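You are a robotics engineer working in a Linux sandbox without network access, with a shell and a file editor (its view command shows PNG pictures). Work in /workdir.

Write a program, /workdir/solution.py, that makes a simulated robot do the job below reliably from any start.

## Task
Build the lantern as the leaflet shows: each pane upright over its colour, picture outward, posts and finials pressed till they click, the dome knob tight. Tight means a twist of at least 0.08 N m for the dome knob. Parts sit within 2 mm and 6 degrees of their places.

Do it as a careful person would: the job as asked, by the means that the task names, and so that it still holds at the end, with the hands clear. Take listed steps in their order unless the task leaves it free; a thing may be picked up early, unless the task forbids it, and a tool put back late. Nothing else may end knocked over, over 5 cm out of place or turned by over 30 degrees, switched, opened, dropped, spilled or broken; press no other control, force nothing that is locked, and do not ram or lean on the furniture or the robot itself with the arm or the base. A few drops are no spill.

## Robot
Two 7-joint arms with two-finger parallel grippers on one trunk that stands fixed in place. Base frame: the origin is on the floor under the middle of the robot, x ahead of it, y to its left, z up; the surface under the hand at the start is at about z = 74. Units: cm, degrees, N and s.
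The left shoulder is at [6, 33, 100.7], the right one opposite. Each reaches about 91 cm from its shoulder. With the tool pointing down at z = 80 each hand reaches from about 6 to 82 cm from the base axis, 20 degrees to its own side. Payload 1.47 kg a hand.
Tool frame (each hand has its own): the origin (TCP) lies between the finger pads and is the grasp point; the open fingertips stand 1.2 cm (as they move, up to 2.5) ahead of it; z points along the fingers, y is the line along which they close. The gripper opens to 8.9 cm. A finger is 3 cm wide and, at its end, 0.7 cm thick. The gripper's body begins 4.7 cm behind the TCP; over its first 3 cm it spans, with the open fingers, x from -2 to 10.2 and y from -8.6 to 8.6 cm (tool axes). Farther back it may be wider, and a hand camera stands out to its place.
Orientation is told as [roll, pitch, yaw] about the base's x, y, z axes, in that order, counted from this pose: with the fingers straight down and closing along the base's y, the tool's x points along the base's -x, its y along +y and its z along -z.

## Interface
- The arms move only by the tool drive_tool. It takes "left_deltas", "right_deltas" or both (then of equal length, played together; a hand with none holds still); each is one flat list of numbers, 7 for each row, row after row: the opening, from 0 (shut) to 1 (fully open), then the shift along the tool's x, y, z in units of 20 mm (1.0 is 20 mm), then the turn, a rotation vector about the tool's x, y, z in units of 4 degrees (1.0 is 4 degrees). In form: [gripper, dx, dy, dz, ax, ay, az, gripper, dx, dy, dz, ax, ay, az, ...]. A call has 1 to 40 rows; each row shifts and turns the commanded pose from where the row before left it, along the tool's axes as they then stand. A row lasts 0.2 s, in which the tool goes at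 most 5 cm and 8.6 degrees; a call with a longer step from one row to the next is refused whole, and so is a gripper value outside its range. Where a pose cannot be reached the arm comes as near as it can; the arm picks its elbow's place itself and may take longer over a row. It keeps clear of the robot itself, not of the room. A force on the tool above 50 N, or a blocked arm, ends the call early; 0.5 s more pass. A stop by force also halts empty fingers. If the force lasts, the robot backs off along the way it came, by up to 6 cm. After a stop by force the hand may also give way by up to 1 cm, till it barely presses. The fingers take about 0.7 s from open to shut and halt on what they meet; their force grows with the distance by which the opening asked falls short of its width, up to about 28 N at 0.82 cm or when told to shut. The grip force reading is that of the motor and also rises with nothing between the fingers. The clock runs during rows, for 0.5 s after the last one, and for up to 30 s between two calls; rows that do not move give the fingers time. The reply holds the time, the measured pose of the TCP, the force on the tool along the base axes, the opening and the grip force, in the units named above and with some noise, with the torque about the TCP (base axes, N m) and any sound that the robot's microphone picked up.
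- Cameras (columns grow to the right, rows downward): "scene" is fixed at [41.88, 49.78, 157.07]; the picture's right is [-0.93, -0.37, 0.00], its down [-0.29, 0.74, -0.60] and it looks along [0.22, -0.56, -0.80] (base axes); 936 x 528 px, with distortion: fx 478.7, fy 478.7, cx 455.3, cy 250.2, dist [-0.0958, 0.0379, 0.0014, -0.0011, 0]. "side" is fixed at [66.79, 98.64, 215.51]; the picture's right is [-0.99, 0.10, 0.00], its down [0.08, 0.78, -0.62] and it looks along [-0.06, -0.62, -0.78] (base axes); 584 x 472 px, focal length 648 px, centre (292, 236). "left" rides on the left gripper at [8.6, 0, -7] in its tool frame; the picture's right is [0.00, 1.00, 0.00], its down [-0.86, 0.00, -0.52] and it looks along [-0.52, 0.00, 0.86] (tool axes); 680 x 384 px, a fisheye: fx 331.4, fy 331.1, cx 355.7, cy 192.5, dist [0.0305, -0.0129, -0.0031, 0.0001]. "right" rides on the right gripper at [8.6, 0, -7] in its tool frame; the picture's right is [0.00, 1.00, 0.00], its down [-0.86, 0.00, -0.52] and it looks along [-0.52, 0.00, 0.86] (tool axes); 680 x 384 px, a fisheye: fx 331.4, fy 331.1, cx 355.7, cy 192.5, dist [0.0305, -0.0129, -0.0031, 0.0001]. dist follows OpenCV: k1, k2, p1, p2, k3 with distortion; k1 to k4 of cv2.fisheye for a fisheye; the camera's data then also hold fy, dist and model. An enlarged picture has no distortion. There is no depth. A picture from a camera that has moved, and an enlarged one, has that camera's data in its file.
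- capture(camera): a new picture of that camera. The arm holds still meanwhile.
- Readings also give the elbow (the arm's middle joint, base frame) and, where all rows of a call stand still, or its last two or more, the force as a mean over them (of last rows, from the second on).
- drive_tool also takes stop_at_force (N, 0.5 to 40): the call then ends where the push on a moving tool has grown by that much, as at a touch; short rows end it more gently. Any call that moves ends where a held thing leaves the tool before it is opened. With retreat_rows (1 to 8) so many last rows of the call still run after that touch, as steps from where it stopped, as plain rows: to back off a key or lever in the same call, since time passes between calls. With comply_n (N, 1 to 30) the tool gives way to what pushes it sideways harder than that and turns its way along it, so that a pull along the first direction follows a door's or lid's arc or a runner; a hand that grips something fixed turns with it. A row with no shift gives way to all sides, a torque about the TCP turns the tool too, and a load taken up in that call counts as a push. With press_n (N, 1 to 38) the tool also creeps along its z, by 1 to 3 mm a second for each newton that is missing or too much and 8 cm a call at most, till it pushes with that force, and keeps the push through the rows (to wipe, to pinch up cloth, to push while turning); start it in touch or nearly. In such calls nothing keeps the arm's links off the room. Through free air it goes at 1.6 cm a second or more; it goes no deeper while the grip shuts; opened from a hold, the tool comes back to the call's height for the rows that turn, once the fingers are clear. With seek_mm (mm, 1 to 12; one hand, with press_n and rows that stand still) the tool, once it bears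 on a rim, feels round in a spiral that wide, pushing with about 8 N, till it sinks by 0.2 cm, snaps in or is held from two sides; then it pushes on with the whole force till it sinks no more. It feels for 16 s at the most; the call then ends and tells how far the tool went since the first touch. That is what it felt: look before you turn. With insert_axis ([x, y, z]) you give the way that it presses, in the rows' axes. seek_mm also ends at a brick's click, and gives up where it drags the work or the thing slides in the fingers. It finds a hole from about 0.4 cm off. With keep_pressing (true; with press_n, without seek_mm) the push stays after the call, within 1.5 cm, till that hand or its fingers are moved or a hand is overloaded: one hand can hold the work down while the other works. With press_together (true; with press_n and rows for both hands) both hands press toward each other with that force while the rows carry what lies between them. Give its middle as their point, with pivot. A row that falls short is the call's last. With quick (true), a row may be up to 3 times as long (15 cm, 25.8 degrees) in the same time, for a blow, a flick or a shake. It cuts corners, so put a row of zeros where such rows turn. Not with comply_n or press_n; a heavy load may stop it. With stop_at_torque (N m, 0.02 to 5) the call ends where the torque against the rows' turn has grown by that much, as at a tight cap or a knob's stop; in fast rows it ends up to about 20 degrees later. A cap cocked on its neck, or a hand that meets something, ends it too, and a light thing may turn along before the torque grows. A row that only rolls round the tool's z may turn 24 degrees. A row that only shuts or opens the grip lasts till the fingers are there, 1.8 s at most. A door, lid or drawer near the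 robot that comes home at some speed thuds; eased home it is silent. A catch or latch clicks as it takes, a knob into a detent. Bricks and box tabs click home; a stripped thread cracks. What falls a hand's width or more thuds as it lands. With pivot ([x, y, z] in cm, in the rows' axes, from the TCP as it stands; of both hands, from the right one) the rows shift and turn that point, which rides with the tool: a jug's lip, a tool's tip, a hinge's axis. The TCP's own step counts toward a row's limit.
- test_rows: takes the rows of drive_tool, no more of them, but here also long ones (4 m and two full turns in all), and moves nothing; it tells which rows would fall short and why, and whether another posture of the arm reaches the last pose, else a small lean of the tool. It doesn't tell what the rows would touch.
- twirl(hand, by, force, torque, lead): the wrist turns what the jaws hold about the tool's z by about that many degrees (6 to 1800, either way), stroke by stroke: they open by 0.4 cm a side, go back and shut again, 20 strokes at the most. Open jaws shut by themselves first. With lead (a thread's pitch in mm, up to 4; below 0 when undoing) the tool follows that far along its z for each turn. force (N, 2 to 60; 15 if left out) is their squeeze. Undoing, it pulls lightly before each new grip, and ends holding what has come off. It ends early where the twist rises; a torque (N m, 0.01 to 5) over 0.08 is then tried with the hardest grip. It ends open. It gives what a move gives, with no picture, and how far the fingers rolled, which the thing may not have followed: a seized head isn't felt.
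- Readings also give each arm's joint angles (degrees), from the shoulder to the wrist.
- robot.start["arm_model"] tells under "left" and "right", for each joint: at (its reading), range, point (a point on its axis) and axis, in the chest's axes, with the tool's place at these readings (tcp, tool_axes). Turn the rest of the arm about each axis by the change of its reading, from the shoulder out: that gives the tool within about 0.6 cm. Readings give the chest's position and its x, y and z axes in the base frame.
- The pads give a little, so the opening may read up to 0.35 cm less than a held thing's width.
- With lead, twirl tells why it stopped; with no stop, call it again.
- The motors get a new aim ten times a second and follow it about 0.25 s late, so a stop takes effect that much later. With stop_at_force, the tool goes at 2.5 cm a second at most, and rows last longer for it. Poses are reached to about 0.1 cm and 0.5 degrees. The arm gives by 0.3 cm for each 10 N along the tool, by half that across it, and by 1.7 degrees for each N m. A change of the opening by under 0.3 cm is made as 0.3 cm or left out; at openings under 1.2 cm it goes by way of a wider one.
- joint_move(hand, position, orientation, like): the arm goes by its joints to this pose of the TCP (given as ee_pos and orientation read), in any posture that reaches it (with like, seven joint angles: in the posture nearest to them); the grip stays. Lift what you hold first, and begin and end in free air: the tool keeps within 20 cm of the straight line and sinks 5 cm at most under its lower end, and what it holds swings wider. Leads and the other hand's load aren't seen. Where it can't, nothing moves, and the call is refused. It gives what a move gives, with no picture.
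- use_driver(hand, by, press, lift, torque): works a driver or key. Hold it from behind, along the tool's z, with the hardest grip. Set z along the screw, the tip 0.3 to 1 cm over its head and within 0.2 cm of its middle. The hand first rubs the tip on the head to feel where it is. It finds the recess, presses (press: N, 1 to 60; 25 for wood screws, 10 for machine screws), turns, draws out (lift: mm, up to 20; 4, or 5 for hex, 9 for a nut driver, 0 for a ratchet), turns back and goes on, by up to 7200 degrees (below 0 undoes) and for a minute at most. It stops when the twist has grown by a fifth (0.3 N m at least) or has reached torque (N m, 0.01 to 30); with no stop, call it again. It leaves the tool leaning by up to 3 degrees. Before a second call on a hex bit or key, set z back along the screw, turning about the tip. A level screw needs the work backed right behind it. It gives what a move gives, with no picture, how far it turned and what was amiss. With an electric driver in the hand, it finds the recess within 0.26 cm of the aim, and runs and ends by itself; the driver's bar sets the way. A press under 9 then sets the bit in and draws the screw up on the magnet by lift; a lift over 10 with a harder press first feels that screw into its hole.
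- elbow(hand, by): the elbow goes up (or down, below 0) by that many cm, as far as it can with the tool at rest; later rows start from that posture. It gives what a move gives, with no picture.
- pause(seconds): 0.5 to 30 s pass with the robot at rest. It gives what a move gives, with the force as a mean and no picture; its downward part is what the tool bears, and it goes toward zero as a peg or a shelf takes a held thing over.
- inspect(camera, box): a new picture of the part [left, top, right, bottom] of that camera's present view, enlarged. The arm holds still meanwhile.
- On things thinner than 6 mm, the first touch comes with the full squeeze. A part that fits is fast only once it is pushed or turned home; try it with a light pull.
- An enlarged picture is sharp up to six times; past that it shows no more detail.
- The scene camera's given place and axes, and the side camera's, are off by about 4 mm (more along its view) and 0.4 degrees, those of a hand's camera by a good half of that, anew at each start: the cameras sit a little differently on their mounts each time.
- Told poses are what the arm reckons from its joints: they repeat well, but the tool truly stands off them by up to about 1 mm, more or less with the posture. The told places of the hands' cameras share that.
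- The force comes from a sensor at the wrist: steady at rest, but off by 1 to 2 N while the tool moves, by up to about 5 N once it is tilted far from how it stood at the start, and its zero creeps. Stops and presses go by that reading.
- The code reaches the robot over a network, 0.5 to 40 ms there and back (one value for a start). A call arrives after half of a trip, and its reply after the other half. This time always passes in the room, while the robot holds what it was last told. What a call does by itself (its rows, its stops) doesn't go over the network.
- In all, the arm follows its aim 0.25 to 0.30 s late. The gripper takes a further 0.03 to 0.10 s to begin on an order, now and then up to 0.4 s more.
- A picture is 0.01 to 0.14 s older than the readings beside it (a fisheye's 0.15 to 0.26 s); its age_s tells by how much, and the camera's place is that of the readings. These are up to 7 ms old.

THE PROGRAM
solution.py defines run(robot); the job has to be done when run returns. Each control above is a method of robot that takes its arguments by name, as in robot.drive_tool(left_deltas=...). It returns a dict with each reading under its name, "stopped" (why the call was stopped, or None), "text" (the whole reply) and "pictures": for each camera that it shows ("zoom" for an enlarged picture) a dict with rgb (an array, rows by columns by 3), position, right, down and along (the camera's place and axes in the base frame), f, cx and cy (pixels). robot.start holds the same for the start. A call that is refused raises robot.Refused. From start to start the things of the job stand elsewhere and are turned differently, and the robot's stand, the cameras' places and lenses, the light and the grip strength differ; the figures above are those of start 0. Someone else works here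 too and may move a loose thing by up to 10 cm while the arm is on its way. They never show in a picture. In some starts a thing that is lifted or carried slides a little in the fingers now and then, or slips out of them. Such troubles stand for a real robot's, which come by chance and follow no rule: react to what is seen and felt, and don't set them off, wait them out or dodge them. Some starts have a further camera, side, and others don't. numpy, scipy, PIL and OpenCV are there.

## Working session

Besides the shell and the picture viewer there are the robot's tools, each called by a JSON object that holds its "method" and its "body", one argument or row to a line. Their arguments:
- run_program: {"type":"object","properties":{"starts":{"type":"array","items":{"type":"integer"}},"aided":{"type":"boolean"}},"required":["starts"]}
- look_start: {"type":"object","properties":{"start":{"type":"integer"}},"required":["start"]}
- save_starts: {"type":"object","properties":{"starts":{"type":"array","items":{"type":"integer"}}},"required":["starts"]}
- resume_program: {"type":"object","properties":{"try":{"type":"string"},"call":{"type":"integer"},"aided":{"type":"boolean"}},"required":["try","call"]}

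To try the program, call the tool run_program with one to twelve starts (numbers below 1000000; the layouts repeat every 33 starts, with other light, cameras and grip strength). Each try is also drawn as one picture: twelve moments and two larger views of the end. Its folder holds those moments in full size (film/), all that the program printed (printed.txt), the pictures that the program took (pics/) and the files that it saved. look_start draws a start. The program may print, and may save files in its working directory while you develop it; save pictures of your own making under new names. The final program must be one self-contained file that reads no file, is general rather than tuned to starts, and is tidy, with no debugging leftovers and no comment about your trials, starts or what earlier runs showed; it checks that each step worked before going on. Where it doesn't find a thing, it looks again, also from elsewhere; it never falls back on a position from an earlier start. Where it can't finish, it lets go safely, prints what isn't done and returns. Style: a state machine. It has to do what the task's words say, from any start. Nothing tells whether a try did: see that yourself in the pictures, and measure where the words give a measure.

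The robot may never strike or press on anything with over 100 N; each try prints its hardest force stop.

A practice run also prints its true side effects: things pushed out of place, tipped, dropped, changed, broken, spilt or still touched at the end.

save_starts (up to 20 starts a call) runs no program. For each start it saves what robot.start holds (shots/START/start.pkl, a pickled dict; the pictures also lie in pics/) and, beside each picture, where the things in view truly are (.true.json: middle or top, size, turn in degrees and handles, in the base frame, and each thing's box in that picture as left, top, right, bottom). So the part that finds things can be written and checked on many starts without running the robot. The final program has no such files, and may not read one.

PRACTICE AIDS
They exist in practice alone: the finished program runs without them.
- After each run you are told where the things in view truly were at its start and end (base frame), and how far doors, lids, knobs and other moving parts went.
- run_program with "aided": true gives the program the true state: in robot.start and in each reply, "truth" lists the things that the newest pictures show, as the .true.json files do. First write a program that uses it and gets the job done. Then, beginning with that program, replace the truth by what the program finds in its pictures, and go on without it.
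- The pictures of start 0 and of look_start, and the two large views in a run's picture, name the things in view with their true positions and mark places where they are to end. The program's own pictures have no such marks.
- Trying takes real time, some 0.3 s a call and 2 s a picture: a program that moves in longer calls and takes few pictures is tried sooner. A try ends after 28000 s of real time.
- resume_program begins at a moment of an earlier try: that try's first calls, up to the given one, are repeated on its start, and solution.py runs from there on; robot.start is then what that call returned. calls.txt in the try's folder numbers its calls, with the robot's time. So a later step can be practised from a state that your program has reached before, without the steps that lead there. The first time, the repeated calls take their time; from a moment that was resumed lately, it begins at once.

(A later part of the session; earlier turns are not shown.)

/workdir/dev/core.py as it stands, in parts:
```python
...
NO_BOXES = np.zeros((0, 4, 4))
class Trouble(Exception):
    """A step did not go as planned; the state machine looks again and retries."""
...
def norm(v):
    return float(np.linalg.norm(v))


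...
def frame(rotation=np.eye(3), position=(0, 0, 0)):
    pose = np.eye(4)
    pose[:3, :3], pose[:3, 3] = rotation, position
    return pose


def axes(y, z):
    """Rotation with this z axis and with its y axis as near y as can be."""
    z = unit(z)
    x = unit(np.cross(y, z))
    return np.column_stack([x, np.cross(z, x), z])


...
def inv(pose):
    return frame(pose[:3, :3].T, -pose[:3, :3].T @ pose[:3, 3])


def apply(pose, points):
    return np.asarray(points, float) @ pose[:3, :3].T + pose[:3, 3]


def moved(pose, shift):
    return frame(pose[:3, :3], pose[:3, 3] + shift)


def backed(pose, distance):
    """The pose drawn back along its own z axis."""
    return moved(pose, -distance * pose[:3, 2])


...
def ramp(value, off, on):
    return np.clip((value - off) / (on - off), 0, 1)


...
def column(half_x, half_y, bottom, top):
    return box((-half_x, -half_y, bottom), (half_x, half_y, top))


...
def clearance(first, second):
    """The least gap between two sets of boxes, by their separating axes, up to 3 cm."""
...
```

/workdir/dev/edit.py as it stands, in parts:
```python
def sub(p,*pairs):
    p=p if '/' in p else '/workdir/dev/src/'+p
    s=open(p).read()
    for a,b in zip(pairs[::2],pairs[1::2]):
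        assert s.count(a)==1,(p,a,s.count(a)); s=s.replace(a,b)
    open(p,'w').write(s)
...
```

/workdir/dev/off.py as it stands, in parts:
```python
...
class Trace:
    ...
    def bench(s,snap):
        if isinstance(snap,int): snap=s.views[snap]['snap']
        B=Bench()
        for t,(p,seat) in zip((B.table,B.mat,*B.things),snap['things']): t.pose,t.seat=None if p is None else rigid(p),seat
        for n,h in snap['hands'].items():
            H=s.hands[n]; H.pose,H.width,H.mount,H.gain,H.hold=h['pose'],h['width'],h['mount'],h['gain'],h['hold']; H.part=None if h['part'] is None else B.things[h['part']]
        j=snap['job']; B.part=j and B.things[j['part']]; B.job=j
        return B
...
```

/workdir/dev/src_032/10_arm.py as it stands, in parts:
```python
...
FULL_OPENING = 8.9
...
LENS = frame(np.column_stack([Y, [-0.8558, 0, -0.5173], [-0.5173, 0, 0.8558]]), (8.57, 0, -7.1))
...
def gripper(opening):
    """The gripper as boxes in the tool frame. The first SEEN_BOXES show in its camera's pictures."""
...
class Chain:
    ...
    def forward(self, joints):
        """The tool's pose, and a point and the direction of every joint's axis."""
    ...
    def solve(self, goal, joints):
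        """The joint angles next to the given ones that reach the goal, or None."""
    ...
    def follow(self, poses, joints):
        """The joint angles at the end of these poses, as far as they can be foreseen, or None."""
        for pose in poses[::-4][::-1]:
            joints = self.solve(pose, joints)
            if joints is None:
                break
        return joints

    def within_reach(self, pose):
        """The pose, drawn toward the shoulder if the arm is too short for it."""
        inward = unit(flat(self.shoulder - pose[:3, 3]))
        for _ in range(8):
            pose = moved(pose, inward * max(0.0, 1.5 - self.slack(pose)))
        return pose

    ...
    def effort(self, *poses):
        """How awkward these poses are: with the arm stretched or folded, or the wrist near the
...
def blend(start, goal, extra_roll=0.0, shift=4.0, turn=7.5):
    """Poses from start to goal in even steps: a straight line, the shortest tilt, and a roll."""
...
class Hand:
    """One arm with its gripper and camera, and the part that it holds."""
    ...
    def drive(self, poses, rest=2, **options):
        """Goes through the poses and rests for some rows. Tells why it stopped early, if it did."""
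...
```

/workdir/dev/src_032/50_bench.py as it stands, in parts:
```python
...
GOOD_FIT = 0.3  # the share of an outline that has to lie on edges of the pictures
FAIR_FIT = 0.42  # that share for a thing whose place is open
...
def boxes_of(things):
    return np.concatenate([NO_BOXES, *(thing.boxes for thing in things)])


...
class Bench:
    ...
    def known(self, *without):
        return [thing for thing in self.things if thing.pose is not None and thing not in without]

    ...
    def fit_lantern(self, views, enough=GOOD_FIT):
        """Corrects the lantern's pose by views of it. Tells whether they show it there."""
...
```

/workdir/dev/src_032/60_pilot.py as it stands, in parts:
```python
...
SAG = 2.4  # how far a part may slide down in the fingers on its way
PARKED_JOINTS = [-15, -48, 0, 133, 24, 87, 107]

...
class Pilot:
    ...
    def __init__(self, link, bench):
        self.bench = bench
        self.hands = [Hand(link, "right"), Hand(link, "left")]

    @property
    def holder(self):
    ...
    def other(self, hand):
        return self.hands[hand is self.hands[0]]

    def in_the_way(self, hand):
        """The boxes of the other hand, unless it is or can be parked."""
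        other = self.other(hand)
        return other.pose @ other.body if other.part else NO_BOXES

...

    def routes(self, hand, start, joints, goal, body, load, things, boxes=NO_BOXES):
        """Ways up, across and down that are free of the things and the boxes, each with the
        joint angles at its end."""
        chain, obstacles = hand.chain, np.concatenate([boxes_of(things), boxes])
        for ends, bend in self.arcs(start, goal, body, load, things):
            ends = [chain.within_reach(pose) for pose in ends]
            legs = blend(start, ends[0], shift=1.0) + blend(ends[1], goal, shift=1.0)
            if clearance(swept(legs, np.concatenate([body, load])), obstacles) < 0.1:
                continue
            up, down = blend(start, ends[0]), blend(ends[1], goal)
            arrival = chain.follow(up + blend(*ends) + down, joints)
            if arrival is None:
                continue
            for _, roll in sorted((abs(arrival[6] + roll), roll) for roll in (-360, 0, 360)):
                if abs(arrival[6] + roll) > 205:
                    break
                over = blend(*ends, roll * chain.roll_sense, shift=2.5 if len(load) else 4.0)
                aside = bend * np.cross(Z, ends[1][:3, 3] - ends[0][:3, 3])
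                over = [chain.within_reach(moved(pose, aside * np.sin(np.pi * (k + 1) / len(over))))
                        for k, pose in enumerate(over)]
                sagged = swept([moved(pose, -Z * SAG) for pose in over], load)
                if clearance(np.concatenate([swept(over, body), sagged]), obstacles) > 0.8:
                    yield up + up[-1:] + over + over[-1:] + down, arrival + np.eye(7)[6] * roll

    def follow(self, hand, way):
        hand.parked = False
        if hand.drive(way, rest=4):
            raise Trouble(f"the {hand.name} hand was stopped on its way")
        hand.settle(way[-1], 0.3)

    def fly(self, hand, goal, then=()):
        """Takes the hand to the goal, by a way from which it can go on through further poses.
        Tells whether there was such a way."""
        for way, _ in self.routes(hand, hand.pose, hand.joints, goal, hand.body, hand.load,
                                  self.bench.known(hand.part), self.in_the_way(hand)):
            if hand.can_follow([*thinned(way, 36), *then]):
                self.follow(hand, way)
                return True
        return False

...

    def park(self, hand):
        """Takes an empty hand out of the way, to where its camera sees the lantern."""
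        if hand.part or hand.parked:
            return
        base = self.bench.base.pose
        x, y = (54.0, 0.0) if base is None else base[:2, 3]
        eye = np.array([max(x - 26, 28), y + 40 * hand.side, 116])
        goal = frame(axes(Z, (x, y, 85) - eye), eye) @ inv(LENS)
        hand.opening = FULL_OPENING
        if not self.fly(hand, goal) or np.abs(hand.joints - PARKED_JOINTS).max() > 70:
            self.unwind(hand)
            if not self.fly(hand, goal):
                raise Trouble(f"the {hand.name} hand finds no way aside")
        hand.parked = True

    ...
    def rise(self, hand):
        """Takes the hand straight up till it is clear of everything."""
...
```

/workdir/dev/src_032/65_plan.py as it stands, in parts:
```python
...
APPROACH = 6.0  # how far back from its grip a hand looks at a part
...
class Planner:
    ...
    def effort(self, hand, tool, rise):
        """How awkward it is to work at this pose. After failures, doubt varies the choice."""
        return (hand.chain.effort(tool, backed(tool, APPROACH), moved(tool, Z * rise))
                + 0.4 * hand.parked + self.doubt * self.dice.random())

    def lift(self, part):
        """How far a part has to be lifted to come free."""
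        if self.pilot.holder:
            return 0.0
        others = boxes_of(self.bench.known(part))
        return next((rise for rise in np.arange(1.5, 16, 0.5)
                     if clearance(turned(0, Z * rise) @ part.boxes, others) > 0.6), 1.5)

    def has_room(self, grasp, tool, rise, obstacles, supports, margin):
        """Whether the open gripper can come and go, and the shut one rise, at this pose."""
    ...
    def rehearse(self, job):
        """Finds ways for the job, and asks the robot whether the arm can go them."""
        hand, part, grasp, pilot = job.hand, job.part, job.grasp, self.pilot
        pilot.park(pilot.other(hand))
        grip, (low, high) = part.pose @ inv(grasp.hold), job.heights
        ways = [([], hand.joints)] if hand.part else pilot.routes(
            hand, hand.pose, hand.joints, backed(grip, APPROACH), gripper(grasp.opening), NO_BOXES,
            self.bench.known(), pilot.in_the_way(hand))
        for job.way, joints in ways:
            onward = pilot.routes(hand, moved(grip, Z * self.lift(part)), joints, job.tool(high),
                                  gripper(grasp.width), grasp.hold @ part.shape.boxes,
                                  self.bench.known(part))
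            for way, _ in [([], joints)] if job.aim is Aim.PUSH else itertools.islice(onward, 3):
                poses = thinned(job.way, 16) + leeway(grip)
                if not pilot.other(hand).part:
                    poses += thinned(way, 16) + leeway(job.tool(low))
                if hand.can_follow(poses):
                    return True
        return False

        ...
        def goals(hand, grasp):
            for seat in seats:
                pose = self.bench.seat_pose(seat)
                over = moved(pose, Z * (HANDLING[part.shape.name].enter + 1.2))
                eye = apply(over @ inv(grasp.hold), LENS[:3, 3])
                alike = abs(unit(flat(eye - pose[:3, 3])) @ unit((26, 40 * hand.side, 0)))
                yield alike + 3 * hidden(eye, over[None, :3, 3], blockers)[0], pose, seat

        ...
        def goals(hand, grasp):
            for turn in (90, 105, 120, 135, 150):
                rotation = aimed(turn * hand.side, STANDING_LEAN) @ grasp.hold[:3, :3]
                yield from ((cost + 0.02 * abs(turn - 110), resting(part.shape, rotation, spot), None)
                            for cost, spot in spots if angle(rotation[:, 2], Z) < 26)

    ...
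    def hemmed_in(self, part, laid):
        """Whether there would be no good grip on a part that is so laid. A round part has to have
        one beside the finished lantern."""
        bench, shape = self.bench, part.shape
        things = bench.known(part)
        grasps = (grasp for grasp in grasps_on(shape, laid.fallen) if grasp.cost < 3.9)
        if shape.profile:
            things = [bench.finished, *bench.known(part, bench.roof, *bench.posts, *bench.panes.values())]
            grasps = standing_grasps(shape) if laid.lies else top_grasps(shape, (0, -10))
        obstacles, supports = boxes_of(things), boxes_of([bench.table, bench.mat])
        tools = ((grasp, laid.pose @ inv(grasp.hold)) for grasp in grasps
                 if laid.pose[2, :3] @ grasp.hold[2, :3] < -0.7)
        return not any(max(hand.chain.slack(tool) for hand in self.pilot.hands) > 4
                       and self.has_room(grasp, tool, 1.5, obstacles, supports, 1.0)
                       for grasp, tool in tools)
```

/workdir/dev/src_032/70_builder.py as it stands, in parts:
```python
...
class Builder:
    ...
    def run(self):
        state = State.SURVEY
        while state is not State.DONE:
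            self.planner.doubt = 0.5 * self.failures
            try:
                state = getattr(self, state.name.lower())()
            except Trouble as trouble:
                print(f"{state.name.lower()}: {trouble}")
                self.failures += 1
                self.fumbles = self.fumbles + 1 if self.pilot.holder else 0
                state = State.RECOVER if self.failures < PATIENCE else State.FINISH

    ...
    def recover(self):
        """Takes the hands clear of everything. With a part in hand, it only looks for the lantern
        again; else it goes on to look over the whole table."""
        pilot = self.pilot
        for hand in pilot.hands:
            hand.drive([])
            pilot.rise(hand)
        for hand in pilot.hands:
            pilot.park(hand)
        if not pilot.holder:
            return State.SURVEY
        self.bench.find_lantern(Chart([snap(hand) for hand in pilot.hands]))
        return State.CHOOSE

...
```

```bash
cd /workdir; cat dev/src/50_bench.py; cat dev/plantest.py
```

```text
# ---------------------------------------------------------------------------------------------
# What is known of the things on the table
# ---------------------------------------------------------------------------------------------

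TABLE_HEIGHT = 74.0
GOOD_FIT = 0.3  # the share of an outline that has to lie on edges of the pictures
FAIR_FIT = 0.42  # that share for a thing whose place is open
SURE_FIT = 0.6  # the share at which a search need not go on


def boxes_of(things):
    return np.concatenate([NO_BOXES, *(thing.boxes for thing in things)])


def levelled(pose, height):
    """The pose set upright at this height."""
    return frame(spin(arc(pose[:3, 2], Z)) @ pose[:3, :3], (*pose[:2, 3], height))


def settled(pose):
    """The nearest rotation that has one side flat on the ground."""
    rotation = pose[:3, :3]
    up = max((*rotation.T, *-rotation.T), key=lambda axis: axis[2])
    return spin(arc(up, Z)) @ rotation


def resting(shape, rotation, spot):
    """The pose in which a part with this rotation touches the ground, its middle over the spot."""
    if shape.profile:
        up, aside = rotation[2, 2], norm(rotation[2, :2])
        lowest = min(z * up - radius * aside for z, radius in shape.profile)
    else:
        lowest = heights(frame(rotation) @ shape.boxes)[0]
    return frame(rotation, spot - Z * lowest - flat(rotation @ shape.middle))


def is_at(part, pose, shift, turn):
    """Whether the part is within so many cm and degrees of the pose."""
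    error = inv(pose) @ part.pose
    twist = angle(error[:3, 2], Z) if part.shape.profile else norm(spin_of(error[:3, :3]))
    return twist < turn and norm(part.middle - apply(pose, part.shape.middle)) < shift


class Bench:
    """The things on the table. A thing whose place is not known has no pose."""

    def __init__(self):
        self.table = Thing(TABLE, turned(0, Z * TABLE_HEIGHT))
        self.mat, self.leaflet = Thing(MAT), Thing(LEAFLET)
        self.base, self.roof = Thing(BASE, seat=np.eye(4)), Thing(ROOF)
        self.tea_light, self.knob = Thing(TEA_LIGHT), Thing(KNOB)
        self.posts = [Thing(POST) for _ in range(4)]
        self.finials = [Thing(FINIAL) for _ in range(4)]
        self.panes = {colour: Thing(PANE, colour=colour) for colour in PANE_HUES}
        self.racks = [Thing(POST_RACK), Thing(PANE_RACK), Thing(PANE_RACK)]
        panes = list(self.panes.values())
        self.steps = [[self.tea_light], self.posts, panes[:2], panes[2:], [self.roof], self.finials,
                      [self.knob]]
        self.things = [self.base, self.roof, *self.posts, self.leaflet, *self.racks, *panes,
                       self.tea_light, self.knob, *self.finials]

    @property
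    def mat_top(self):
        return self.table.pose[2, 3] + MAT_THICKNESS

    @property
    def host(self):
        """The part of the lantern that the next parts go onto."""
        return self.base if self.roof.seat is None else self.roof

    @property
    def members(self):
        return [thing for thing in self.things if thing.seat is not None]

    @property
    def step(self):
        """The parts that are left of the leaflet's next step."""
        left = ([part for part in step if part.seat is None] for step in self.steps)
        return next(filter(None, left), [])

    @property
    def finished(self):
        """The room that the finished lantern will take."""
        return Thing(LANTERN, self.base.pose)

    def known(self, *without):
        return [thing for thing in self.things if thing.pose is not None and thing not in without]

    def blockers(self, *without):
        """The boxes of what may hide a thing from a camera."""
        return boxes_of(self.known(self.leaflet, *without))

    def scene(self, part):
        """The corners of the part and of what it goes onto."""
        return np.concatenate([self.host.corners, part.corners])

    def ceiling(self, things):
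        """A height that none of the things comes up to but the leaflet, wherever they stand."""
        if self.mat.pose is None:
            return TABLE_HEIGHT + 30
        tops = [heights(thing.boxes)[1] for thing in things if thing is not self.leaflet]
        return max(self.mat_top + 11.5, *tops)

    def set_height(self, mat_top):
        rise = Z * (mat_top - self.mat_top)
        self.table.pose, self.mat.pose = moved(self.table.pose, rise), moved(self.mat.pose, rise)

    def ground(self, points):
        """The height of the mat or the table under the points."""
        on_mat = (np.abs(apply(np.linalg.inv(self.mat.boxes[0]), points)[..., :2]) < 1).all(-1)
        return self.table.pose[2, 3] + MAT_THICKNESS * on_mat

    def seat_pose(self, seat):
        return self.host.pose @ inv(self.host.seat) @ seat

    def free_seats(self, part):
        """For each place that the part may go to, the farthest first, its seats there."""
        corners = [apply(quarter, (CORNER, CORNER, 0)) for quarter in QUARTERS]
        corners.sort(key=lambda corner: -apply(self.base.pose, corner) @ (1, 0.1, 0))
        if part in self.posts:
            places, turns = [corner + Z * 2.0 for corner in corners], SIDES.values()
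        elif part in self.finials:
            places, turns = [corner + Z * 12.6 for corner in corners], ANY_TURN
        elif part is self.roof:
            places, turns = [Z * 11.2], SIDES.values()
        elif part in (self.tea_light, self.knob):
            places, turns = [Z * (15.8 if part is self.knob else 1.0)], ANY_TURN
        else:
            side = SIDES[part.colour]
            places, turns = [CORNER * level(side) + Z * 2.0], [side]
        return [[turned(turn, place) for turn in turns] for place in places
                if all(norm(member.seat[:3, 3] - place) > 0.5 for member in self.members)]

    def free_spots(self, part):
        """Places on the mat with room around them, also beside the finished lantern. Each has a
        cost, which is low near the lantern's front and high near the mat's edge."""
        obstacles = np.concatenate([boxes_of(self.known(part)), grown(self.finished.boxes, 3.4)])
        room, spots = column(1.4, 1.4, 0.0, 3.0)[None], []
        for x, y in itertools.product(np.arange(-13, 14, 2), np.arange(-30, 31, 2.5)):
            spot = apply(self.mat.pose, (x, y, MAT_THICKNESS))
            if clearance(turned(0, spot) @ room, obstacles) > 1.9:
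                spots.append((0.06 * norm(flat(spot - self.base.middle + 12 * X))
                              + 0.3 * max(abs(x) - 8, abs(y) - 24, 0), spot))
        return spots

    def slots(self, pane):
        """Poses in the racks at which the pane would not meet another one."""
        others = boxes_of(other for other in self.known(pane) if other.shape is PANE)
        poses = [rack.pose @ turned(turn, (0, y, 0.6)) for rack in self.racks[1:]
                 if rack.pose is not None for y in np.linspace(-5.4, 5.4, 10) for turn in (0, 180)]
        return [pose for pose in poses if clearance(grown(pose @ PANE.boxes, 0.6), others) > 0]

    def is_racked(self, part):
        racks = boxes_of(rack for rack in self.racks if rack.pose is not None)
        return not part.fallen and clearance(part.boxes, racks) < 0.3

    def move_lantern(self, host_pose):
        self.host.pose = host_pose
        for member in self.members:
            member.pose = self.seat_pose(member.seat)

    def fit_lantern(self, views, enough=GOOD_FIT):
        """Corrects the lantern's pose by views of it. Tells whether they show it there."""
        host = self.host
        before = host.pose
        self.move_lantern(levelled(before, self.mat_top + host.seat[2, 3]))
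        guides = [host] + [post for post in self.posts if post.seat is not None and host is self.base]
        sigma = (0.3, 0.3, 0.15, 0.4, 0.4, 1.5)
        found = refine(guides, views, self.blockers(*guides), host.pose, sigma) > enough
        self.move_lantern(host.pose if found else before)
        return found

    def align(self, own, other):
        """Finds the lantern in one view and moves the other to agree. Gives those that show it."""
        if not self.fit_lantern([own]):
            raise Trouble("the lantern is not where it was")
        host = self.host.pose
        if not self.fit_lantern([other]):
            return [own]
        other.tool = host @ inv(self.host.pose) @ other.tool
        self.move_lantern(host)
        return [own, other]

    def fit_loose(self, thing, views, enough=FAIR_FIT):
        """Corrects a loose thing's pose by views of it. Tells whether it is still in its place."""
        before, pivot, fits = thing.pose, turned(0, thing.middle), []
        lean = 2.5 if thing.fallen or thing.shape in (PANE, TEA_LIGHT) else 0.7
        for share in (0.5, 1.0):
            thing.pose = before
            sigma = share * np.array((0.35, 0.35, 0.05, lean, lean, 6))
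            support = refine([thing], views, self.blockers(thing), pivot, sigma)
            fits.append((support - 0.06 * (share - 0.5), thing.pose))
        support, thing.pose = max(fits, key=lambda fit: fit[0])
        self.tidy(thing)
        return (support > enough and is_at(thing, before, 1.0, 20)
                and angle(thing.pose[:3, 0], before[:3, 0]) < 20)

    def fit_held(self, hand, views):
        """Finds how the part sits in the hand's fingers."""
        part, fits = hand.part, []
        pivot = backed(hand.pose, 1.0 - fingertip(hand.width))
        for slide in (1.0, 3.0, 6.0):
            part.pose = hand.pose @ hand.hold
            sigma = (0.3 * slide, 0.12, 0.4 * slide, 0.7, 3.0 * slide, 0.7)
            support = refine([part], views, self.blockers(part), pivot, sigma)
            fits.append((support - 0.02 * slide, part.pose))
        support, part.pose = max(fits, key=lambda fit: fit[0])
        if support < GOOD_FIT:
            raise Trouble(f"the {part.shape.name} is not to be made out in the fingers")
        if part.shape is PANE:
            read_picture(part, views, self.blockers(part))
        hand.hold = inv(hand.pose) @ part.pose

    def sits(self, part, seat, height, view):
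        """Whether the view shows the part so high over this seat."""
        self.fit_lantern([view])
        expected = moved(self.seat_pose(seat), Z * height)
        seen = Thing(part.shape, expected)
        support = refine([seen], [view], self.blockers(part), frame(expected[:3, :3], seen.middle),
                         (0.15, 0.15, 0.15, 1.5, 1.5, 1.5))
        return support > GOOD_FIT and is_at(seen, expected, 0.35, 5)

    def tidy(self, thing):
        """Sets a thing flat on the ground if it nearly is. A round thing that lies gets its x axis
        turned down, one that stands gets it turned ahead."""
        shape, axis = thing.shape, thing.pose[:3, 2]
        if shape.profile:
            rotation = axes(np.cross(Z, axis), axis) if thing.lies else spin(arc(Z, axis))
            thing.pose = frame(rotation, thing.pose[:3, 3])
        if shape.looks and not (shape.profile and thing.lies):
            for height in (self.table.pose[2, 3], self.mat_top):
                pose = resting(shape, settled(thing.pose), flat(thing.middle) + Z * height)
                if is_at(thing, pose, 0.4, 8 if shape.profile else 2.5):
                    thing.pose = pose

    def is_possible(self, part):
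        """Whether the part can be where it seems to be: on something, and not in another part."""
        others = self.known(part)
        solids = [other for other in others if other.shape.looks or other is self.base]
        bodies = np.array([other.boxes[0] for other in solids])
        core = part.boxes[:1] @ frame(0.7 * np.eye(3))
        return (clearance(part.boxes, boxes_of([self.table, self.mat, *others])) < 0.7
                and clearance(core, bodies) > (-1.0 if part is self.tea_light else 0.0))

    def guesses(self, thing, chart, near):
        """For each place where the thing may be, the starts of a fit; the likeliest place first."""
        shape = thing.shape
        if thing.pose is not None and shape.looks:
            yield [(thing.pose, ASKEW)]
        if shape is PANE and self.slots(thing):
            yield [(pose, IN_SLOT) for pose in self.slots(thing)]
        for stance in STANCES[shape.name]:
            for place in itertools.islice(chart.places(stance, near), 3):
                yield [(place @ start, sigma) for start, sigma in stance.starts]
        if thing in self.step:
            yield [(self.seat_pose(seats[0]), ASKEW) for seats in self.free_seats(thing)]
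        for (one, count), look in itertools.product(((chart, 4), (chart.trusting(), 2)), shape.looks):
            if thing.seat is None and look.colour in (None, thing.colour):
                for clue in itertools.islice(one.clues(shape, look, self.base.middle), count):
                    yield one.hunt(shape, look, clue)

    def find(self, thing, chart, enough=FAIR_FIT, near=None):
        """Looks for the thing in the chart till a fit is good enough, and takes the best one."""
        ground = self.table.pose[2, 3] if thing is self.mat else self.ground(chart.points)
        chart.points[..., 2] = ground + (0.0 if thing.seat is None else thing.seat[2, 3])
        best, pose = FAIR_FIT, thing.pose
        for starts in self.guesses(thing, chart, near):
            support = best_fit(thing, starts, chart.views, self.blockers(thing))
            if thing is self.roof:
                read_roof(thing, chart)
            self.tidy(thing)
            loose = thing.shape.looks and thing.seat is None
            if support > best and (not loose or self.is_possible(thing)):
                best, pose = support + 0.03, thing.pose
            if best > enough:
                break
        thing.pose = pose
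        return best > FAIR_FIT

    def find_lantern(self, chart):
        """Looks for the lantern, first where it was. Tells whether it was found."""
        host, before = self.host, self.host.pose
        if before is not None and self.fit_lantern(chart.views, SURE_FIT):
            return True
        for member in self.members:
            member.pose = None
        found = self.find(host, chart, SURE_FIT)
        if found and host is self.roof:
            host.pose = min((host.pose @ quarter for quarter in QUARTERS),
                            key=lambda pose: angle(pose[:3, 0], before[:3, 0]))
        if found or before is not None:
            self.move_lantern(levelled(host.pose if found else before, self.mat_top + host.seat[2, 3]))
        return found

    def find_bearings(self, chart):
        """Looks for the mat and the lantern. Tells whether both were seen, not just remembered."""
        seen = self.find(self.mat, chart) and self.find_lantern(chart)
        if self.base.pose is None:
            raise Trouble("the mat or the base is not to be seen")
        return seen

    def survey(self, views):
        """Finds every thing in views of the whole table. Tells which were not found."""
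        chart = Chart(views)
        unseen = [] if self.find_bearings(chart) else [self.host]
        known = self.known(self.leaflet, *self.members)
        for thing in known:
            if not self.fit_loose(thing, views) or thing.shape.looks and not self.is_possible(thing):
                thing.pose = None
        for thing in self.known():
            chart.cover(thing)
        for thing in self.things:
            near = self.mat.middle + 25 * X if thing is self.leaflet else None
            if thing is self.racks[0] and not known and self.posts[0].pose is not None:
                near = self.posts[0].middle
            if thing.pose is None and self.find(thing, chart, SURE_FIT if known else FAIR_FIT, near):
                chart.cover(thing)
        self.tell_panes_apart(views)
        return unseen + [thing for thing in self.things if thing.pose is None]

    def tell_panes_apart(self, views):
        """Deals the poses of the loose panes out to the colours that their pictures have."""
        loose = {colour: pane for colour, pane in self.panes.items() if pane.seat is None}
        hues = [np.zeros(3) if pane.pose is None else read_picture(pane, views, self.blockers(pane))
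                for pane in loose.values()]
        order = max(itertools.permutations(loose), key=lambda colours: sum(
            hue @ PANE_HUES[colour] for hue, colour in zip(hues, colours)))
        for colour, pose in zip(order, [pane.pose for pane in loose.values()]):
            loose[colour].pose = pose

    def find_again(self, part, views):
        """Looks for a part near its last place in close views of that place."""
        last = part.middle
        chart = Chart(views, last[:2] - 9, last[:2] + 9)
        for other in self.known(part):
            chart.cover(other)
        if len(views) < 2 or not self.find(part, chart, SURE_FIT + 0.15):
            part.pose = None
            raise Trouble(f"the {part.shape.name} is not where it was")
        if part.shape is PANE:
            read_picture(part, views, self.blockers(part))
"""offline: plan every step of every layout with true poses and a kinematic stand-in for the robot"""
import sys; sys.path.insert(0,'/workdir/dev')
from off import *
from truth import truth
import core
class Fake:
    class Refused(Exception): pass
    def __init__(s,n):
        s.start=pickle.load(open(f'/workdir/shots/{n}/start.pkl','rb')); s.r=dict(s.start); s.hands={}; s.tests=0; s.swings=0
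    def capture(s,camera): return s.r
    def walk(s,kw):
        (k,rows),=[(k,v) for k,v in kw.items() if k.endswith('deltas')]
        h=s.hands[k[:-7]]; p=h.pose; q=h.joints; worst=0; ok=True
        for r in np.reshape(rows,(-1,7)):
            goal=p@frame(spin(r[4:]*4),r[1:4]*2)
            for g in blend(p,goal,shift=8,turn=20):
                q2=h.chain.solve(g,q)
                if q2 is None: ok=False
                else: q=q2
                if abs(q[6])>195: ok=False
            p=goal
        return h,p,q,r[0],ok
    def drive_tool(s,**kw):
        h,p,q,o,ok=s.walk(kw)
        s.r=dict(s.r); n=h.name
        s.r[n+'_ee_pos']=p[:3,3]; s.r[n+'_orientation']=Rotation.from_matrix(p[:3,:3]@TOOL_DOWN).as_euler('xyz',degrees=True); s.r[n+'_joint angles']=q
        s.r[n+'_finger_gap']=o*8.9; s.r['stopped']=None
        return s.r
    def joint_move(s,hand,position,orientation,like):
        h=s.hands[hand]; p=frame(Rotation.from_euler('xyz',orientation,degrees=True).as_matrix()@TOOL_DOWN,position); q=h.chain.solve(p,np.array(like,float))
        s.r=dict(s.r); s.r[hand+'_ee_pos']=position; s.r[hand+'_orientation']=orientation; s.r[hand+'_joint angles']=q; s.swings+=1; return s.r
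    def test_rows(s,**kw):
        s.tests+=1
        return {'text':'ok' if s.walk(kw)[-1] else 'fall short'}
def LEAF(n,b):
    for t in truth(n):
        if 'leaflet' in t['name']: return t['centre'][0]-8.9-b[0]
    return 23 if n in (11,16,5,15,23,3,25,26,30) else 17
def setup(n):
    F=Fake(n); link=Link(F); B=Bench(); P=Pilot(link,B); F.hands={h.name:h for h in P.hands}
    T=truth(n); g=[t for t in T if t['name']=='green pane'][0]['centre']; b=np.array([round(g[0]+11.2),round(g[1]-16.3),74.8])
    B.base.pose=turned(0,b); B.mat.pose=turned(0,b+[-2.5,0,-0.8]); B.leaflet.pose=turned(0,b+[LEAF(n,b),0,-0.8])
    B.racks[0].pose=turned(0,b+[10,-21.5,0]); B.racks[1].pose=turned(0,b+[-11,21.5,0]); B.racks[2].pose=turned(0,b+[5,21.5,0])
    posts=iter(B.posts); fin=iter(B.finials); rng=np.random.default_rng(n)
    for t in T:
        c=np.array(t['centre']); nm=t['name']
        if nm=='grooved post': next(posts).pose=turned(0,(*c[:2],76.3))
        elif nm.endswith('pane'): B.panes[nm.split()[0]].pose=turned(180,(*c[:2],75.4))
        elif nm=='lantern roof': B.roof.pose=turned(t['yaw'],(*c[:2],74.8))
        elif nm in('corner finial','dome knob','battery tea light'):
            th={'d':B.knob,'b':B.tea_light}.get(nm[0]) or next(fin)
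            R=spin(Z*(t['yaw']+rng.choice([0,90,180,270])))@spin(Y*t['tilt'])
            th.pose=frame(R,c-R@Z*t['size'][2]/2); B.tidy(th)
    return F,link,B,P,Planner(P,B),b
def describe(job):
    t=job.part.pose@inv(job.grasp.hold); g=job.tool(0)
    return f"{job.aim.name[0]}:{job.part.shape.name[:4]}:{job.hand.name[0].upper()}[{angle(t[:3,2],-Z):.0f}°/{heading(t[:3,0]):.0f}>{angle(g[:3,2],-Z):.0f}°/{heading(g[:3,0]):.0f} c{job.grasp.cost:.1f}]"
TOPS=[]
def do(job,P,B,pl):
    h,part,giver=job.hand,job.part,P.holder
    if job.aim is Aim.PUSH:
        h.opening=0.0; P.follow(h,job.way); h.drive(blend(h.pose,part.pose@inv(job.grasp.hold))); h.drive(blend(h.pose,job.tool(0))); h.drive(blend(h.pose,backed(h.pose,6))); part.pose=job.goal; return
    if not h.part:
        h.opening=job.grasp.opening; P.follow(h,job.way); lift=pl.lift(part); grip=part.pose@inv(job.grasp.hold)
        h.drive(blend(h.pose,grip)); h.grip(job.grasp.width)
        h.part,h.hold,h.held_width=part,job.grasp.hold,job.grasp.width
        if giver: giver.let_go(giver.width+1.6,10)
        else: h.shift(Z*lift)
    low,high=job.heights
    f=P.follow; P.follow=lambda hand,way: (hand.part and TOPS.append(np.mean([heights(w@hand.load)[0]-74.8 for w in way])),f(hand,way))
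    try: P.travel(h,job.tool(high),leeway(job.tool(low)))
    finally: P.follow=f
    if job.aim is Aim.OFFER: return
    h.drive(blend(h.pose,job.tool(low))); h.let_go(job.grasp.opening,APPROACH); part.pose=job.goal
    if job.seat is not None: part.seat=job.seat
    elif part.shape.profile and not part.lies: part.pose=levelled(job.goal,74.8)
    B.tidy(part)
def build(part,P,B,pl,out,b,every=False):
    for k in range(5):
        t1=time.time(); j=pl.next_job(part,False); dt=time.time()-t1
        if not j: out.append('NONE:'+part.shape.name+str((part.middle-b).round(0))+f'{dt:.0f}s'); return False
        usual=j.aim is Aim.JOIN and j.grasp.cost<0.1 or j.aim is Aim.SET_DOWN and part.lies and j.grasp.cost<1.2 and angle(j.goal[:3,2],Z)<30
        if every or not usual or dt>4: out.append(describe(j)+(f'{dt:.0f}s' if dt>4 else ''))
        do(j,P,B,pl)
        if j.seat is not None: return True
    out.append('LOOP'); return False
if __name__=='__main__':
  for n in map(int,sys.argv[1:]):
    F,link,B,P,pl,b=setup(n); out=[]; t0=time.time(); TOPS.clear()
    try:
        for step in B.steps:
            if step is B.posts:
                me=type('X',(),dict(bench=B,planner=pl,detours=collections.Counter()))
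                for k in range(12):
                    for small in Builder.candidates(me):
                        if small.shape is POST: j=None; break
                        t1=time.time(); j=pl.next_job(small,False); dt=time.time()-t1
                        out.append(f'{(small.middle-b)[:2].round(0).astype(int)}'+(f'>{"su" if j.goal[2,2]>.8 and small.lies else "mv"}{j.hand.name[0]}{(j.goal[:2,3]-b[:2]).round(0).astype(int)}' if j else 'NONE')+(f'{dt:.0f}s' if dt>3 else ''))
                        me.detours[small]+=1
                        if j: break
                    if not j: break
                    do(j,P,B,pl)
                out.append('||')
            for part in sorted(step,key=lambda p:norm(flat(p.middle))):
                if build(part,P,B,pl,out,b) and HANDLING[part.shape.name].fastened:
                    gs=list(top_grasps(KNOB,[0]) if part is B.knob else pressing_grasps(part.shape)); r=next(pl.grips(part,gs,0.25),None)
                    if r is None: out.append('NOFASTEN')
                    elif r[1].cost>0: out.append(f'press{r[1].cost*5:.0f}')
    except Trouble as e: out.append(f'TROUBLE {e} {part.shape.name}')
    print(n,b[:2],f'{time.time()-t0:.0f}s tests {F.tests} swings {F.swings} carries {len(TOPS)} h {np.mean(TOPS):.1f}',' '.join(out),flush=True)
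```

```bash
cd /workdir; cat dev/edit.py; cat > /tmp/e1.py <<'EOF'
import sys; sys.path.insert(0,'/workdir/dev')
from edit import *
sub('10_arm.py',
'''        """The joint angles at the end of these poses, as far as they can be foreseen, or None."""
        for pose in poses[::-4][::-1]:
            joints = self.solve(pose, joints)
            if joints is None:
                break
        return joints
''','''        """The joint angles on the way through these poses, as far as they can be foreseen. There
        are none if a pose is out of reach."""
        postures = []
        for pose in poses[::-3][::-1]:
            joints = self.solve(pose, joints)
            if joints is None:
                return []
            postures.append(joints)
        return postures

    def wrist_boxes(self, postures):
        """The room that the wrist takes in these postures. Bent back, it may swing to any side."""
        boxes = []
        for joints in postures:
            tool, points, directions = self.forward(joints)
            forearm = frame(axes(directions[5], points[3] - points[5]), points[5])
            boxes.append(forearm @ column(5.0, 7.0, -5.0, 15.0))
            if joints[5] < 0:
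                boxes.append(tool @ column(12.5, 12.5, -30.0, -19.0))
        return np.array(boxes)
''')
sub('60_pilot.py',
'''    def routes(self, hand, start, joints, goal, body, load, things, boxes=NO_BOXES):
        """Ways up, across and down that are free of the things and the boxes, each with the
        joint angles at its end."""
        chain, obstacles = hand.chain, np.concatenate([boxes_of(things), boxes])
''','''    def routes(self, hand, start, joints, goals, body, load, things, boxes=NO_BOXES):
        """Ways up, across and down to the first of the goals that are free of the things and the
        boxes, each with the joint angles at the last of the goals."""
        chain, obstacles, goal = hand.chain, np.concatenate([boxes_of(things), boxes]), goals[0]
        solids = np.concatenate([obstacles, self.bench.supports])
''',
'''            arrival = chain.follow(up + blend(*ends) + down, joints)
            if arrival is None:
                continue
''','''            postures = chain.follow(up + blend(*ends) + down + goals[1:], joints)
            if not postures or clearance(chain.wrist_boxes(postures[len(up) // 3:]), solids) < 0:
                continue
            arrival = postures[-1]
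''',
'''hand.pose, hand.joints, goal, hand.body, hand.load,
                                  self.bench.known(hand.part), self.in_the_way(hand)):''',
'''hand.pose, hand.joints, [goal, *then], hand.body,
                                  hand.load, self.bench.known(hand.part), self.in_the_way(hand)):''',
'''        self.hands = [Hand(link, "right"), Hand(link, "left")]
''','''        self.hands = [Hand(link, "right"), Hand(link, "left")]
        self.berth = BERTH
''',
'''PARKED_JOINTS =''','''BERTH = 40.0  # how far to the side of the lantern a hand is parked
PARKED_JOINTS =''',
'''    def park(self, hand):
        """Takes an empty hand out of the way, to where its camera sees the lantern."""
        if hand.part or hand.parked:
            return
        base = self.bench.base.pose
        x, y = (54.0, 0.0) if base is None else base[:2, 3]
        eye = np.array([max(x - 26, 28), y + 40 * hand.side, 116])
        goal = frame(axes(Z, (x, y, 85) - eye), eye) @ inv(LENS)
        hand.opening = FULL_OPENING
''','''    def perch(self, hand):
        """The place of the hand's camera when it is parked, and the point that it looks at."""
        base = self.bench.base.pose
        x, y = (54.0, 0.0) if base is None else base[:2, 3]
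        return np.array([max(x - 26, 28), y + self.berth * hand.side, 116]), (x, y, 85)

    def park(self, hand):
        """Takes an empty hand out of the way, to where its camera sees the lantern."""
        if hand.part or hand.parked:
            return
        eye, target = self.perch(hand)
        goal = hand.chain.within_reach(frame(axes(Z, target - eye), eye) @ inv(LENS))
        hand.opening = FULL_OPENING
''')
sub('65_plan.py',
'''        return (hand.chain.effort(tool, backed(tool, APPROACH), moved(tool, Z * rise))
                + 0.4 * hand.parked + self.doubt * self.dice.random())''',
'''        apart = norm(apply(tool, -20 * Z) - self.pilot.perch(self.pilot.other(hand))[0])
        return (hand.chain.effort(tool, backed(tool, APPROACH), moved(tool, Z * rise))
                + 6 * ramp(apart, 30, 16) + 0.4 * hand.parked + self.doubt * self.dice.random())''',
'''hand, hand.pose, hand.joints, backed(grip, APPROACH), gripper(grasp.opening), NO_BOXES,
            self.bench.known(), pilot.in_the_way(hand))''',
'''hand, hand.pose, hand.joints, [backed(grip, APPROACH), grip], gripper(grasp.opening),
            NO_BOXES, self.bench.known(), pilot.in_the_way(hand))''',
'''            onward = pilot.routes(hand, moved(grip, Z * self.lift(part)), joints, job.tool(high),
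                                  gripper(grasp.width), grasp.hold @ part.shape.boxes,
                                  self.bench.known(part))''',
'''            onward = pilot.routes(hand, moved(grip, Z * self.lift(part)), joints,
                                  [job.tool(high), job.tool(low)], gripper(grasp.width),
                                  grasp.hold @ part.shape.boxes, self.bench.known(part))''',
'''obstacles, supports = boxes_of(things), boxes_of([bench.table, bench.mat])''','''obstacles = boxes_of(things)''',
'''self.has_room(grasp, tool, 1.5, obstacles, supports, 1.0)''','''self.has_room(grasp, tool, 1.5, obstacles, bench.supports, 1.0)''')
sub('50_bench.py',
'''    @property
    def host(self):''','''    @property
    def supports(self):
        """The boxes of the table and the mat."""
        return boxes_of(thing for thing in (self.table, self.mat) if thing.pose is not None)

    @property
    def host(self):''',
'''        if not self.fit_lantern([own]):
            raise Trouble("the lantern is not where it was")
        host = self.host.pose
''','''        if not self.fit_lantern([own]):
            if not self.fit_lantern([other], FAIR_FIT):
                raise Trouble("the lantern is not where it was")
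            return [other]
        host = self.host.pose
''',
'''        if support < GOOD_FIT:
            raise Trouble(f"the {part.shape.name} is not to be made out in the fingers")''',
'''        if support < FAINT_FIT:
            raise Trouble(f"the {part.shape.name} is not to be made out in the fingers")''',
'''GOOD_FIT = 0.3  # the share of an outline that has to lie on edges of the pictures
''','''GOOD_FIT = 0.3  # the share of an outline that has to lie on edges of the pictures
FAINT_FIT = 0.22  # that share for a part in the shade of the fingers
''',
'''        return found

    def find_bearings''','''        return found or before is not None and self.fit_lantern(chart.views, FAIR_FIT)

    def find_bearings''',
'''boxes_of([self.table, self.mat, *others])''','''boxes_of([self.table, self.mat, *others])''')
sub('70_builder.py',
'''            self.planner.doubt = 0.5 * self.failures
''','''            self.planner.doubt = 0.5 * self.failures
            self.pilot.berth = BERTH + 4 * min(self.failures, 2)
''',
'''            hand.drive([])
            pilot.rise(hand)
''','''            hand.parked = False
            hand.drive([])
            pilot.rise(hand)
''')
EOF
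python3 /tmp/e1.py && python3 dev/build.py && sed -i 's/dict(bench=B,planner=pl,detours=collections.Counter())/dict(bench=B,planner=pl,failures=0,detours=collections.Counter())/' dev/plantest.py && (python3 dev/plantest.py $(seq 0 16) > /tmp/pt_a.txt 2>&1 & python3 dev/plantest.py $(seq 17 32) > /tmp/pt_b.txt 2>&1; wait); cut -c1-330 /tmp/pt_a.txt /tmp/pt_b.txt
```

```text
def sub(p,*pairs):
    p=p if '/' in p else '/workdir/dev/src/'+p
    s=open(p).read()
    for a,b in zip(pairs[::2],pairs[1::2]):
        assert s.count(a)==1,(p,a,s.count(a)); s=s.replace(a,b)
    open(p,'w').write(s)
def between(p,a,b,new):
    """replaces from the start of a up to the start of b"""
    p=p if '/' in p else '/workdir/dev/src/'+p
    s=open(p).read(); assert s.count(a)==1,(a,s.count(a)); i=s.index(a); j=len(s) if b is None else s.index(b,i)
    open(p,'w').write(s[:i]+new+s[j:])
0 [59.  1.] 9s tests 48 swings 12 carries 20 h 10.0 J:tea :L[10°/180>10°/180 c1.2] [-15  -1]>sul[-16 -10] [-9 -8]>sul[-14  -5] || J:post:R[10°/-90>10°/180 c1.2]
1 [64.  6.] 5s tests 29 swings 4 carries 11 h 9.8 [-11  -8]>sul[-10 -17] || J:post:R[20°/-90>20°/180 c2.4] J:post:R[20°/-90>20°/180 c2.4] press10 J:post:R[10°/-90>10°/180 c1.2] J:pane:L[10°/-90>10°/90 c1.2] J:roof:R[10°/157>10°/-120 c1.2] TROUBLE the left hand finds no way finial
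2 [54. -4.] 13s tests 54 swings 8 carries 21 h 10.6 [-15 -16]>mvl[-14  -6] [10  3]>sul[-14 -25] || S:fini:R[10°/85>69°/75 c3.1] J:fini:R[10°/0>10°/180 c1.2]
3 [54.  1.] 12s tests 53 swings 12 carries 21 h 11.0 [-20 -16]>mvl[-11 -16] [-13  -8]>sul[-14 -20] [-11  -4]>sul[-16 -25] || J:fini:R[20°/0>20°/180 c2.4]
4 [54. -4.] 30s tests 218 swings 16 carries 20 h 11.3 [-21 -11]>mvl[-3 16] || J:fini:R[0°/-90>0°/-0 c0.0]18s J:fini:R[20°/-60>20°/180 c2.4] S:fini:R[10°/-147>69°/75 c3.1]
5 [59.  6.] 11s tests 53 swings 4 carries 21 h 10.7 [-11  -2]>sul[-14 -25] [-10   4]>sul[-14 -20] [12 -5]>mvl[-13   1] || J:post:R[10°/-90>10°/180 c1.2] S:fini:R[0°/-91>69°/75 c1.4] S:fini:L[10°/-128>69°/-45 c2.8]
6 [64.  1.] 12s tests 47 swings 4 carries 21 h 10.2 [9 0]>sur[-14   2] [10 -5]>mvr[ -1 -15] || J:post:R[20°/-90>20°/180 c2.4] press10 J:post:R[10°/-90>10°/180 c1.2] press10 J:pane:L[20°/90>20°/-90 c2.9] J:pane:L[10°/90>10°/180 c1.2] J:roof:R[10°/150>10°/-120 c1.2] J:fini:R[20°/150>20°/-150 c2.4] press10 J:fini:R[10°/-180>10°/180
7 [64.  6.] 14s tests 56 swings 8 carries 21 h 11.6 [-22 -28]>mvr[ -6 -15] [ 3 -8]>sur[-14   5] || J:post:R[30°/90>30°/-0 c4.1] J:post:R[20°/-90>20°/180 c2.4] press10 J:post:R[10°/-90>10°/180 c1.2] J:pane:L[10°/-90>10°/90 c1.2] J:roof:R[10°/150>10°/-120 c1.2] J:fini:L[10°/-150>10°/180 c1.2] press10
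8 [49. -4.] 14s tests 52 swings 4 carries 22 h 11.6 J:tea :L[10°/-120>10°/-30 c1.2] [-17  -2]>sul[-16 -22] [-21 -18]>mvl[-14   1] [  4 -12]>mvr[ -1 -17] || J:roof:R[10°/-12>10°/180 c1.2] S:fini:L[10°/-82>69°/-90 c3.1] J:fini:L[10°/60>10°/-30 c1.2] S:fini:R[0°/-125>69°/75 c1.4]
9 [59.  1.] 13s tests 48 swings 4 carries 20 h 10.5 || J:post:R[10°/-90>10°/180 c1.2] J:fini:R[10°/150>10°/180 c1.2] S:dome:L[0°/56>69°/-75 c0.3]6s
10 [49.  1.] 10s tests 55 swings 4 carries 20 h 10.7 [ -8 -10]>sul[-16 -22] [ -2 -12]>sul[-4 30] [  4 -12]>sur[-16 -30] || J:fini:L[10°/60>10°/-30 c1.2] J:fini:L[20°/60>20°/180 c2.4]
11 [59. -4.] 10s tests 46 swings 0 carries 21 h 10.4 [17  4]>mvl[-13   0] || J:pane:L[10°/-90>10°/90 c1.2] J:pane:L[10°/90>10°/180 c1.2]
12 [59.  1.] 9s tests 51 swings 4 carries 20 h 11.8 [-19  -1]>sul[-10 -20] [-14  -9]>sul[-12 -15] [  6 -12]>sul[-14 -10] || J:post:R[10°/-90>10°/180 c1.2]
13 [64. -4.] 8s tests 40 swings 4 carries 15 h 8.9 [-10   3]>sur[-14   0] [-14 -35]>mvr[-13  -4] || J:post:R[10°/-90>10°/180 c1.2] press10 S:pane:L[0°/90>0°/-90 c0.0] J:pane:R[20°/-90>20°/-90 c2.4] J:pane:L[20°/90>20°/180 c2.4] J:fini:R[10°/150>10°/180 c1.2] press10 TROUBLE the left hand finds no way finial
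14 [54. 11.] 11s tests 43 swings 4 carries 17 h 9.5 [-21   3]>mvr[-13   1] [-17   6]>sur[-16   5] || J:post:R[10°/-90>10°/180 c1.2] S:fini:L[0°/-7>69°/-45 c1.4] TROUBLE the left hand finds no way finial
15 [64. -4.] 10s tests 54 swings 4 carries 22 h 9.8 [-9 -6]>sul[-12 -15] [11 -2]>mvr[-14  -1] || J:post:R[10°/-90>10°/180 c1.2] press10 S:pane:L[0°/90>0°/-90 c0.0] J:pane:R[20°/-90>20°/-90 c2.4] J:pane:L[20°/90>20°/180 c2.4] S:fini:R[0°/90>69°/75 c1.4] J:fini:R[10°/150>10°/180 c1.2] press10 press10
16 [54.  6.] 12s tests 53 swings 16 carries 21 h 11.3 [-11   0]>sul[-12 -22] [16 -6]>mvl[-13   0] ||
17 [64. -9.] 8s tests 48 swings 4 carries 21 h 9.7 [-15  -6]>sur[-16 -25] || press10 S:pane:L[0°/90>0°/-90 c0.0] J:pane:R[10°/-90>10°/-90 c1.2] J:pane:L[10°/90>10°/90 c1.2] J:pane:L[30°/90>30°/180 c3.6] S:fini:R[0°/-33>69°/75 c1.4] J:fini:R[10°/150>10°/180 c1.2] press10
18 [49. -4.] 7s tests 35 swings 0 carries 13 h 10.0 J:tea :R[39°/2>20°/30 c2.4] [-14   7]>sul[-12 -22] || TROUBLE the left hand finds no way finial
19 [64.  1.] 10s tests 50 swings 0 carries 20 h 10.1 J:tea :L[10°/-0>10°/180 c1.2] [-9 -2]>sul[-10 -15] || J:post:R[20°/-90>20°/180 c2.4] press10 J:post:R[10°/-90>10°/180 c1.2] press10 J:pane:L[20°/90>20°/-90 c2.9] J:pane:L[10°/90>10°/180 c1.2] J:roof:R[10°/150>10°/-120 c1.2] J:fini:R[20°/-120>20°/-150 c2.4] press10 J:fini:R[10°
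20 [54.  6.] 14s tests 52 swings 8 carries 21 h 9.9 [-19 -38]>mvl[ -9 -16] [ -1 -10]>sul[-2 28] || S:fini:L[0°/-127>69°/-90 c1.4]
21 [59. -9.] 12s tests 48 swings 4 carries 21 h 10.7 [-21   4]>mvr[-10 -15] [ -3 -15]>sur[-16 -23] [  1 -15]>sur[-16 -30] || J:pane:R[10°/-90>10°/90 c1.2] J:pane:L[20°/90>20°/180 c2.4] S:fini:R[0°/-88>69°/75 c1.4] J:fini:R[10°/30>10°/30 c1.2] J:dome:R[10°/-30>10°/-180 c1.2]
22 [49.  1.] 21s tests 117 swings 16 carries 22 h 9.9 [-20  -6]>mvl[-13   2] [-13  -4]>sul[-14 -22] [ -7 -12]>sur[-16 -30] [-15 -36]>mvr[ -9 -16]8s || S:fini:R[0°/92>69°/90 c1.4] J:fini:L[10°/60>10°/-30 c1.2] J:dome:L[10°/60>10°/180 c1.2]
23 [64. -9.] 12s tests 51 swings 8 carries 21 h 9.5 [-21 -24]>mvr[-14  -1] [ 9 -8]>sur[-4 22] [13  2]>sur[-14 -15] || press10 S:pane:L[0°/90>0°/-90 c0.0] J:pane:R[10°/-90>10°/-90 c1.2] J:pane:L[10°/90>10°/90 c1.2] J:pane:L[30°/90>30°/180 c3.6] J:fini:R[10°/150>10°/180 c1.2] press10 S:fini:R[0°/89>69°/60 c1.4] J:fini:L[10°/-150>1
24 [59. -4.] 8s tests 47 swings 4 carries 20 h 10.4 [-10  -9]>sul[-14 -10] || J:pane:L[10°/-90>10°/90 c1.2] J:pane:L[10°/90>10°/180 c1.2]
25 [59. -4.] 11s tests 53 swings 12 carries 21 h 10.3 J:tea :R[10°/150>10°/30 c1.2] [-19  -3]>mvr[-13  -1] [-10 -13]>sur[  2 -30] [11 10]>sul[-4 30] || J:pane:L[10°/-90>10°/90 c1.2] J:pane:L[10°/90>10°/180 c1.2]
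26 [64.  1.] 9s tests 47 swings 4 carries 20 h 9.4 J:tea :R[20°/180>20°/180 c2.4] [-12  -3]>sur[-14 -25] || J:post:R[20°/-90>20°/180 c2.4] press10 J:post:R[10°/-90>10°/180 c1.2] press10 J:pane:L[20°/90>20°/-90 c2.9] J:pane:L[10°/90>10°/180 c1.2] J:roof:R[10°/150>10°/-120 c1.2] J:fini:R[20°/-120>20°/-150 c2.4] press10 J:fini:R[10
27 [49. -4.] 22s tests 58 swings 16 carries 22 h 10.4 J:tea :L[20°/60>20°/180 c2.4] [-17  -7]>sul[-10 -17] [-12 -36]>mvl[-13   0] [13  4]>mvr[-13   6] [-14   0]>sur[-12 -28] || S:fini:L[10°/119>69°/-30 c3.1]9s J:fini:L[10°/60>10°/180 c1.2] S:fini:L[0°/-92>69°/-30 c1.4] J:fini:L[10°/60>10°/180 c1.2] J:fini:R[20°/-0>20°/-90 c2.4]
28 [59. -4.] 8s tests 48 swings 4 carries 20 h 10.7 [-13   6]>sur[-16   2] [-10  -2]>sul[-10 -17] || J:pane:L[10°/-90>10°/90 c1.2] J:pane:L[10°/90>10°/180 c1.2]
29 [64. -4.] 8s tests 45 swings 0 carries 20 h 10.3 [-10  -7]>sur[-16  -5] || J:post:R[10°/-90>10°/180 c1.2] press10 S:pane:L[0°/90>0°/-90 c0.0] J:pane:R[20°/-90>20°/-90 c2.4] J:pane:L[20°/90>20°/180 c2.4] J:fini:R[10°/180>10°/180 c1.2] press10 press10 S:fini:R[10°/-79>69°/60 c3.1]
30 [59.  6.] 10s tests 51 swings 4 carries 20 h 11.6 J:tea :L[10°/180>10°/-30 c1.2] [-9 -8]>sul[-12 -20] || J:post:R[10°/-90>10°/180 c1.2]
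31 [59. -9.] 12s tests 50 swings 4 carries 21 h 10.6 [10 -9]>mvr[-13   0]3s || J:pane:R[10°/-90>10°/90 c1.2] J:pane:L[20°/90>20°/180 c2.4] S:fini:R[0°/-102>69°/75 c1.4]
32 [59. -4.] 12s tests 48 swings 0 carries 22 h 10.0 J:tea :L[10°/-150>10°/180 c1.2] [-20 -11]>mvl[-14   4] [11 -6]>mvr[ -9 -14] || J:pane:L[10°/-90>10°/90 c1.2] J:pane:L[10°/90>10°/180 c1.2] S:fini:R[10°/36>69°/75 c3.1] S:fini:R[10°/-106>69°/75 c2.8]
```

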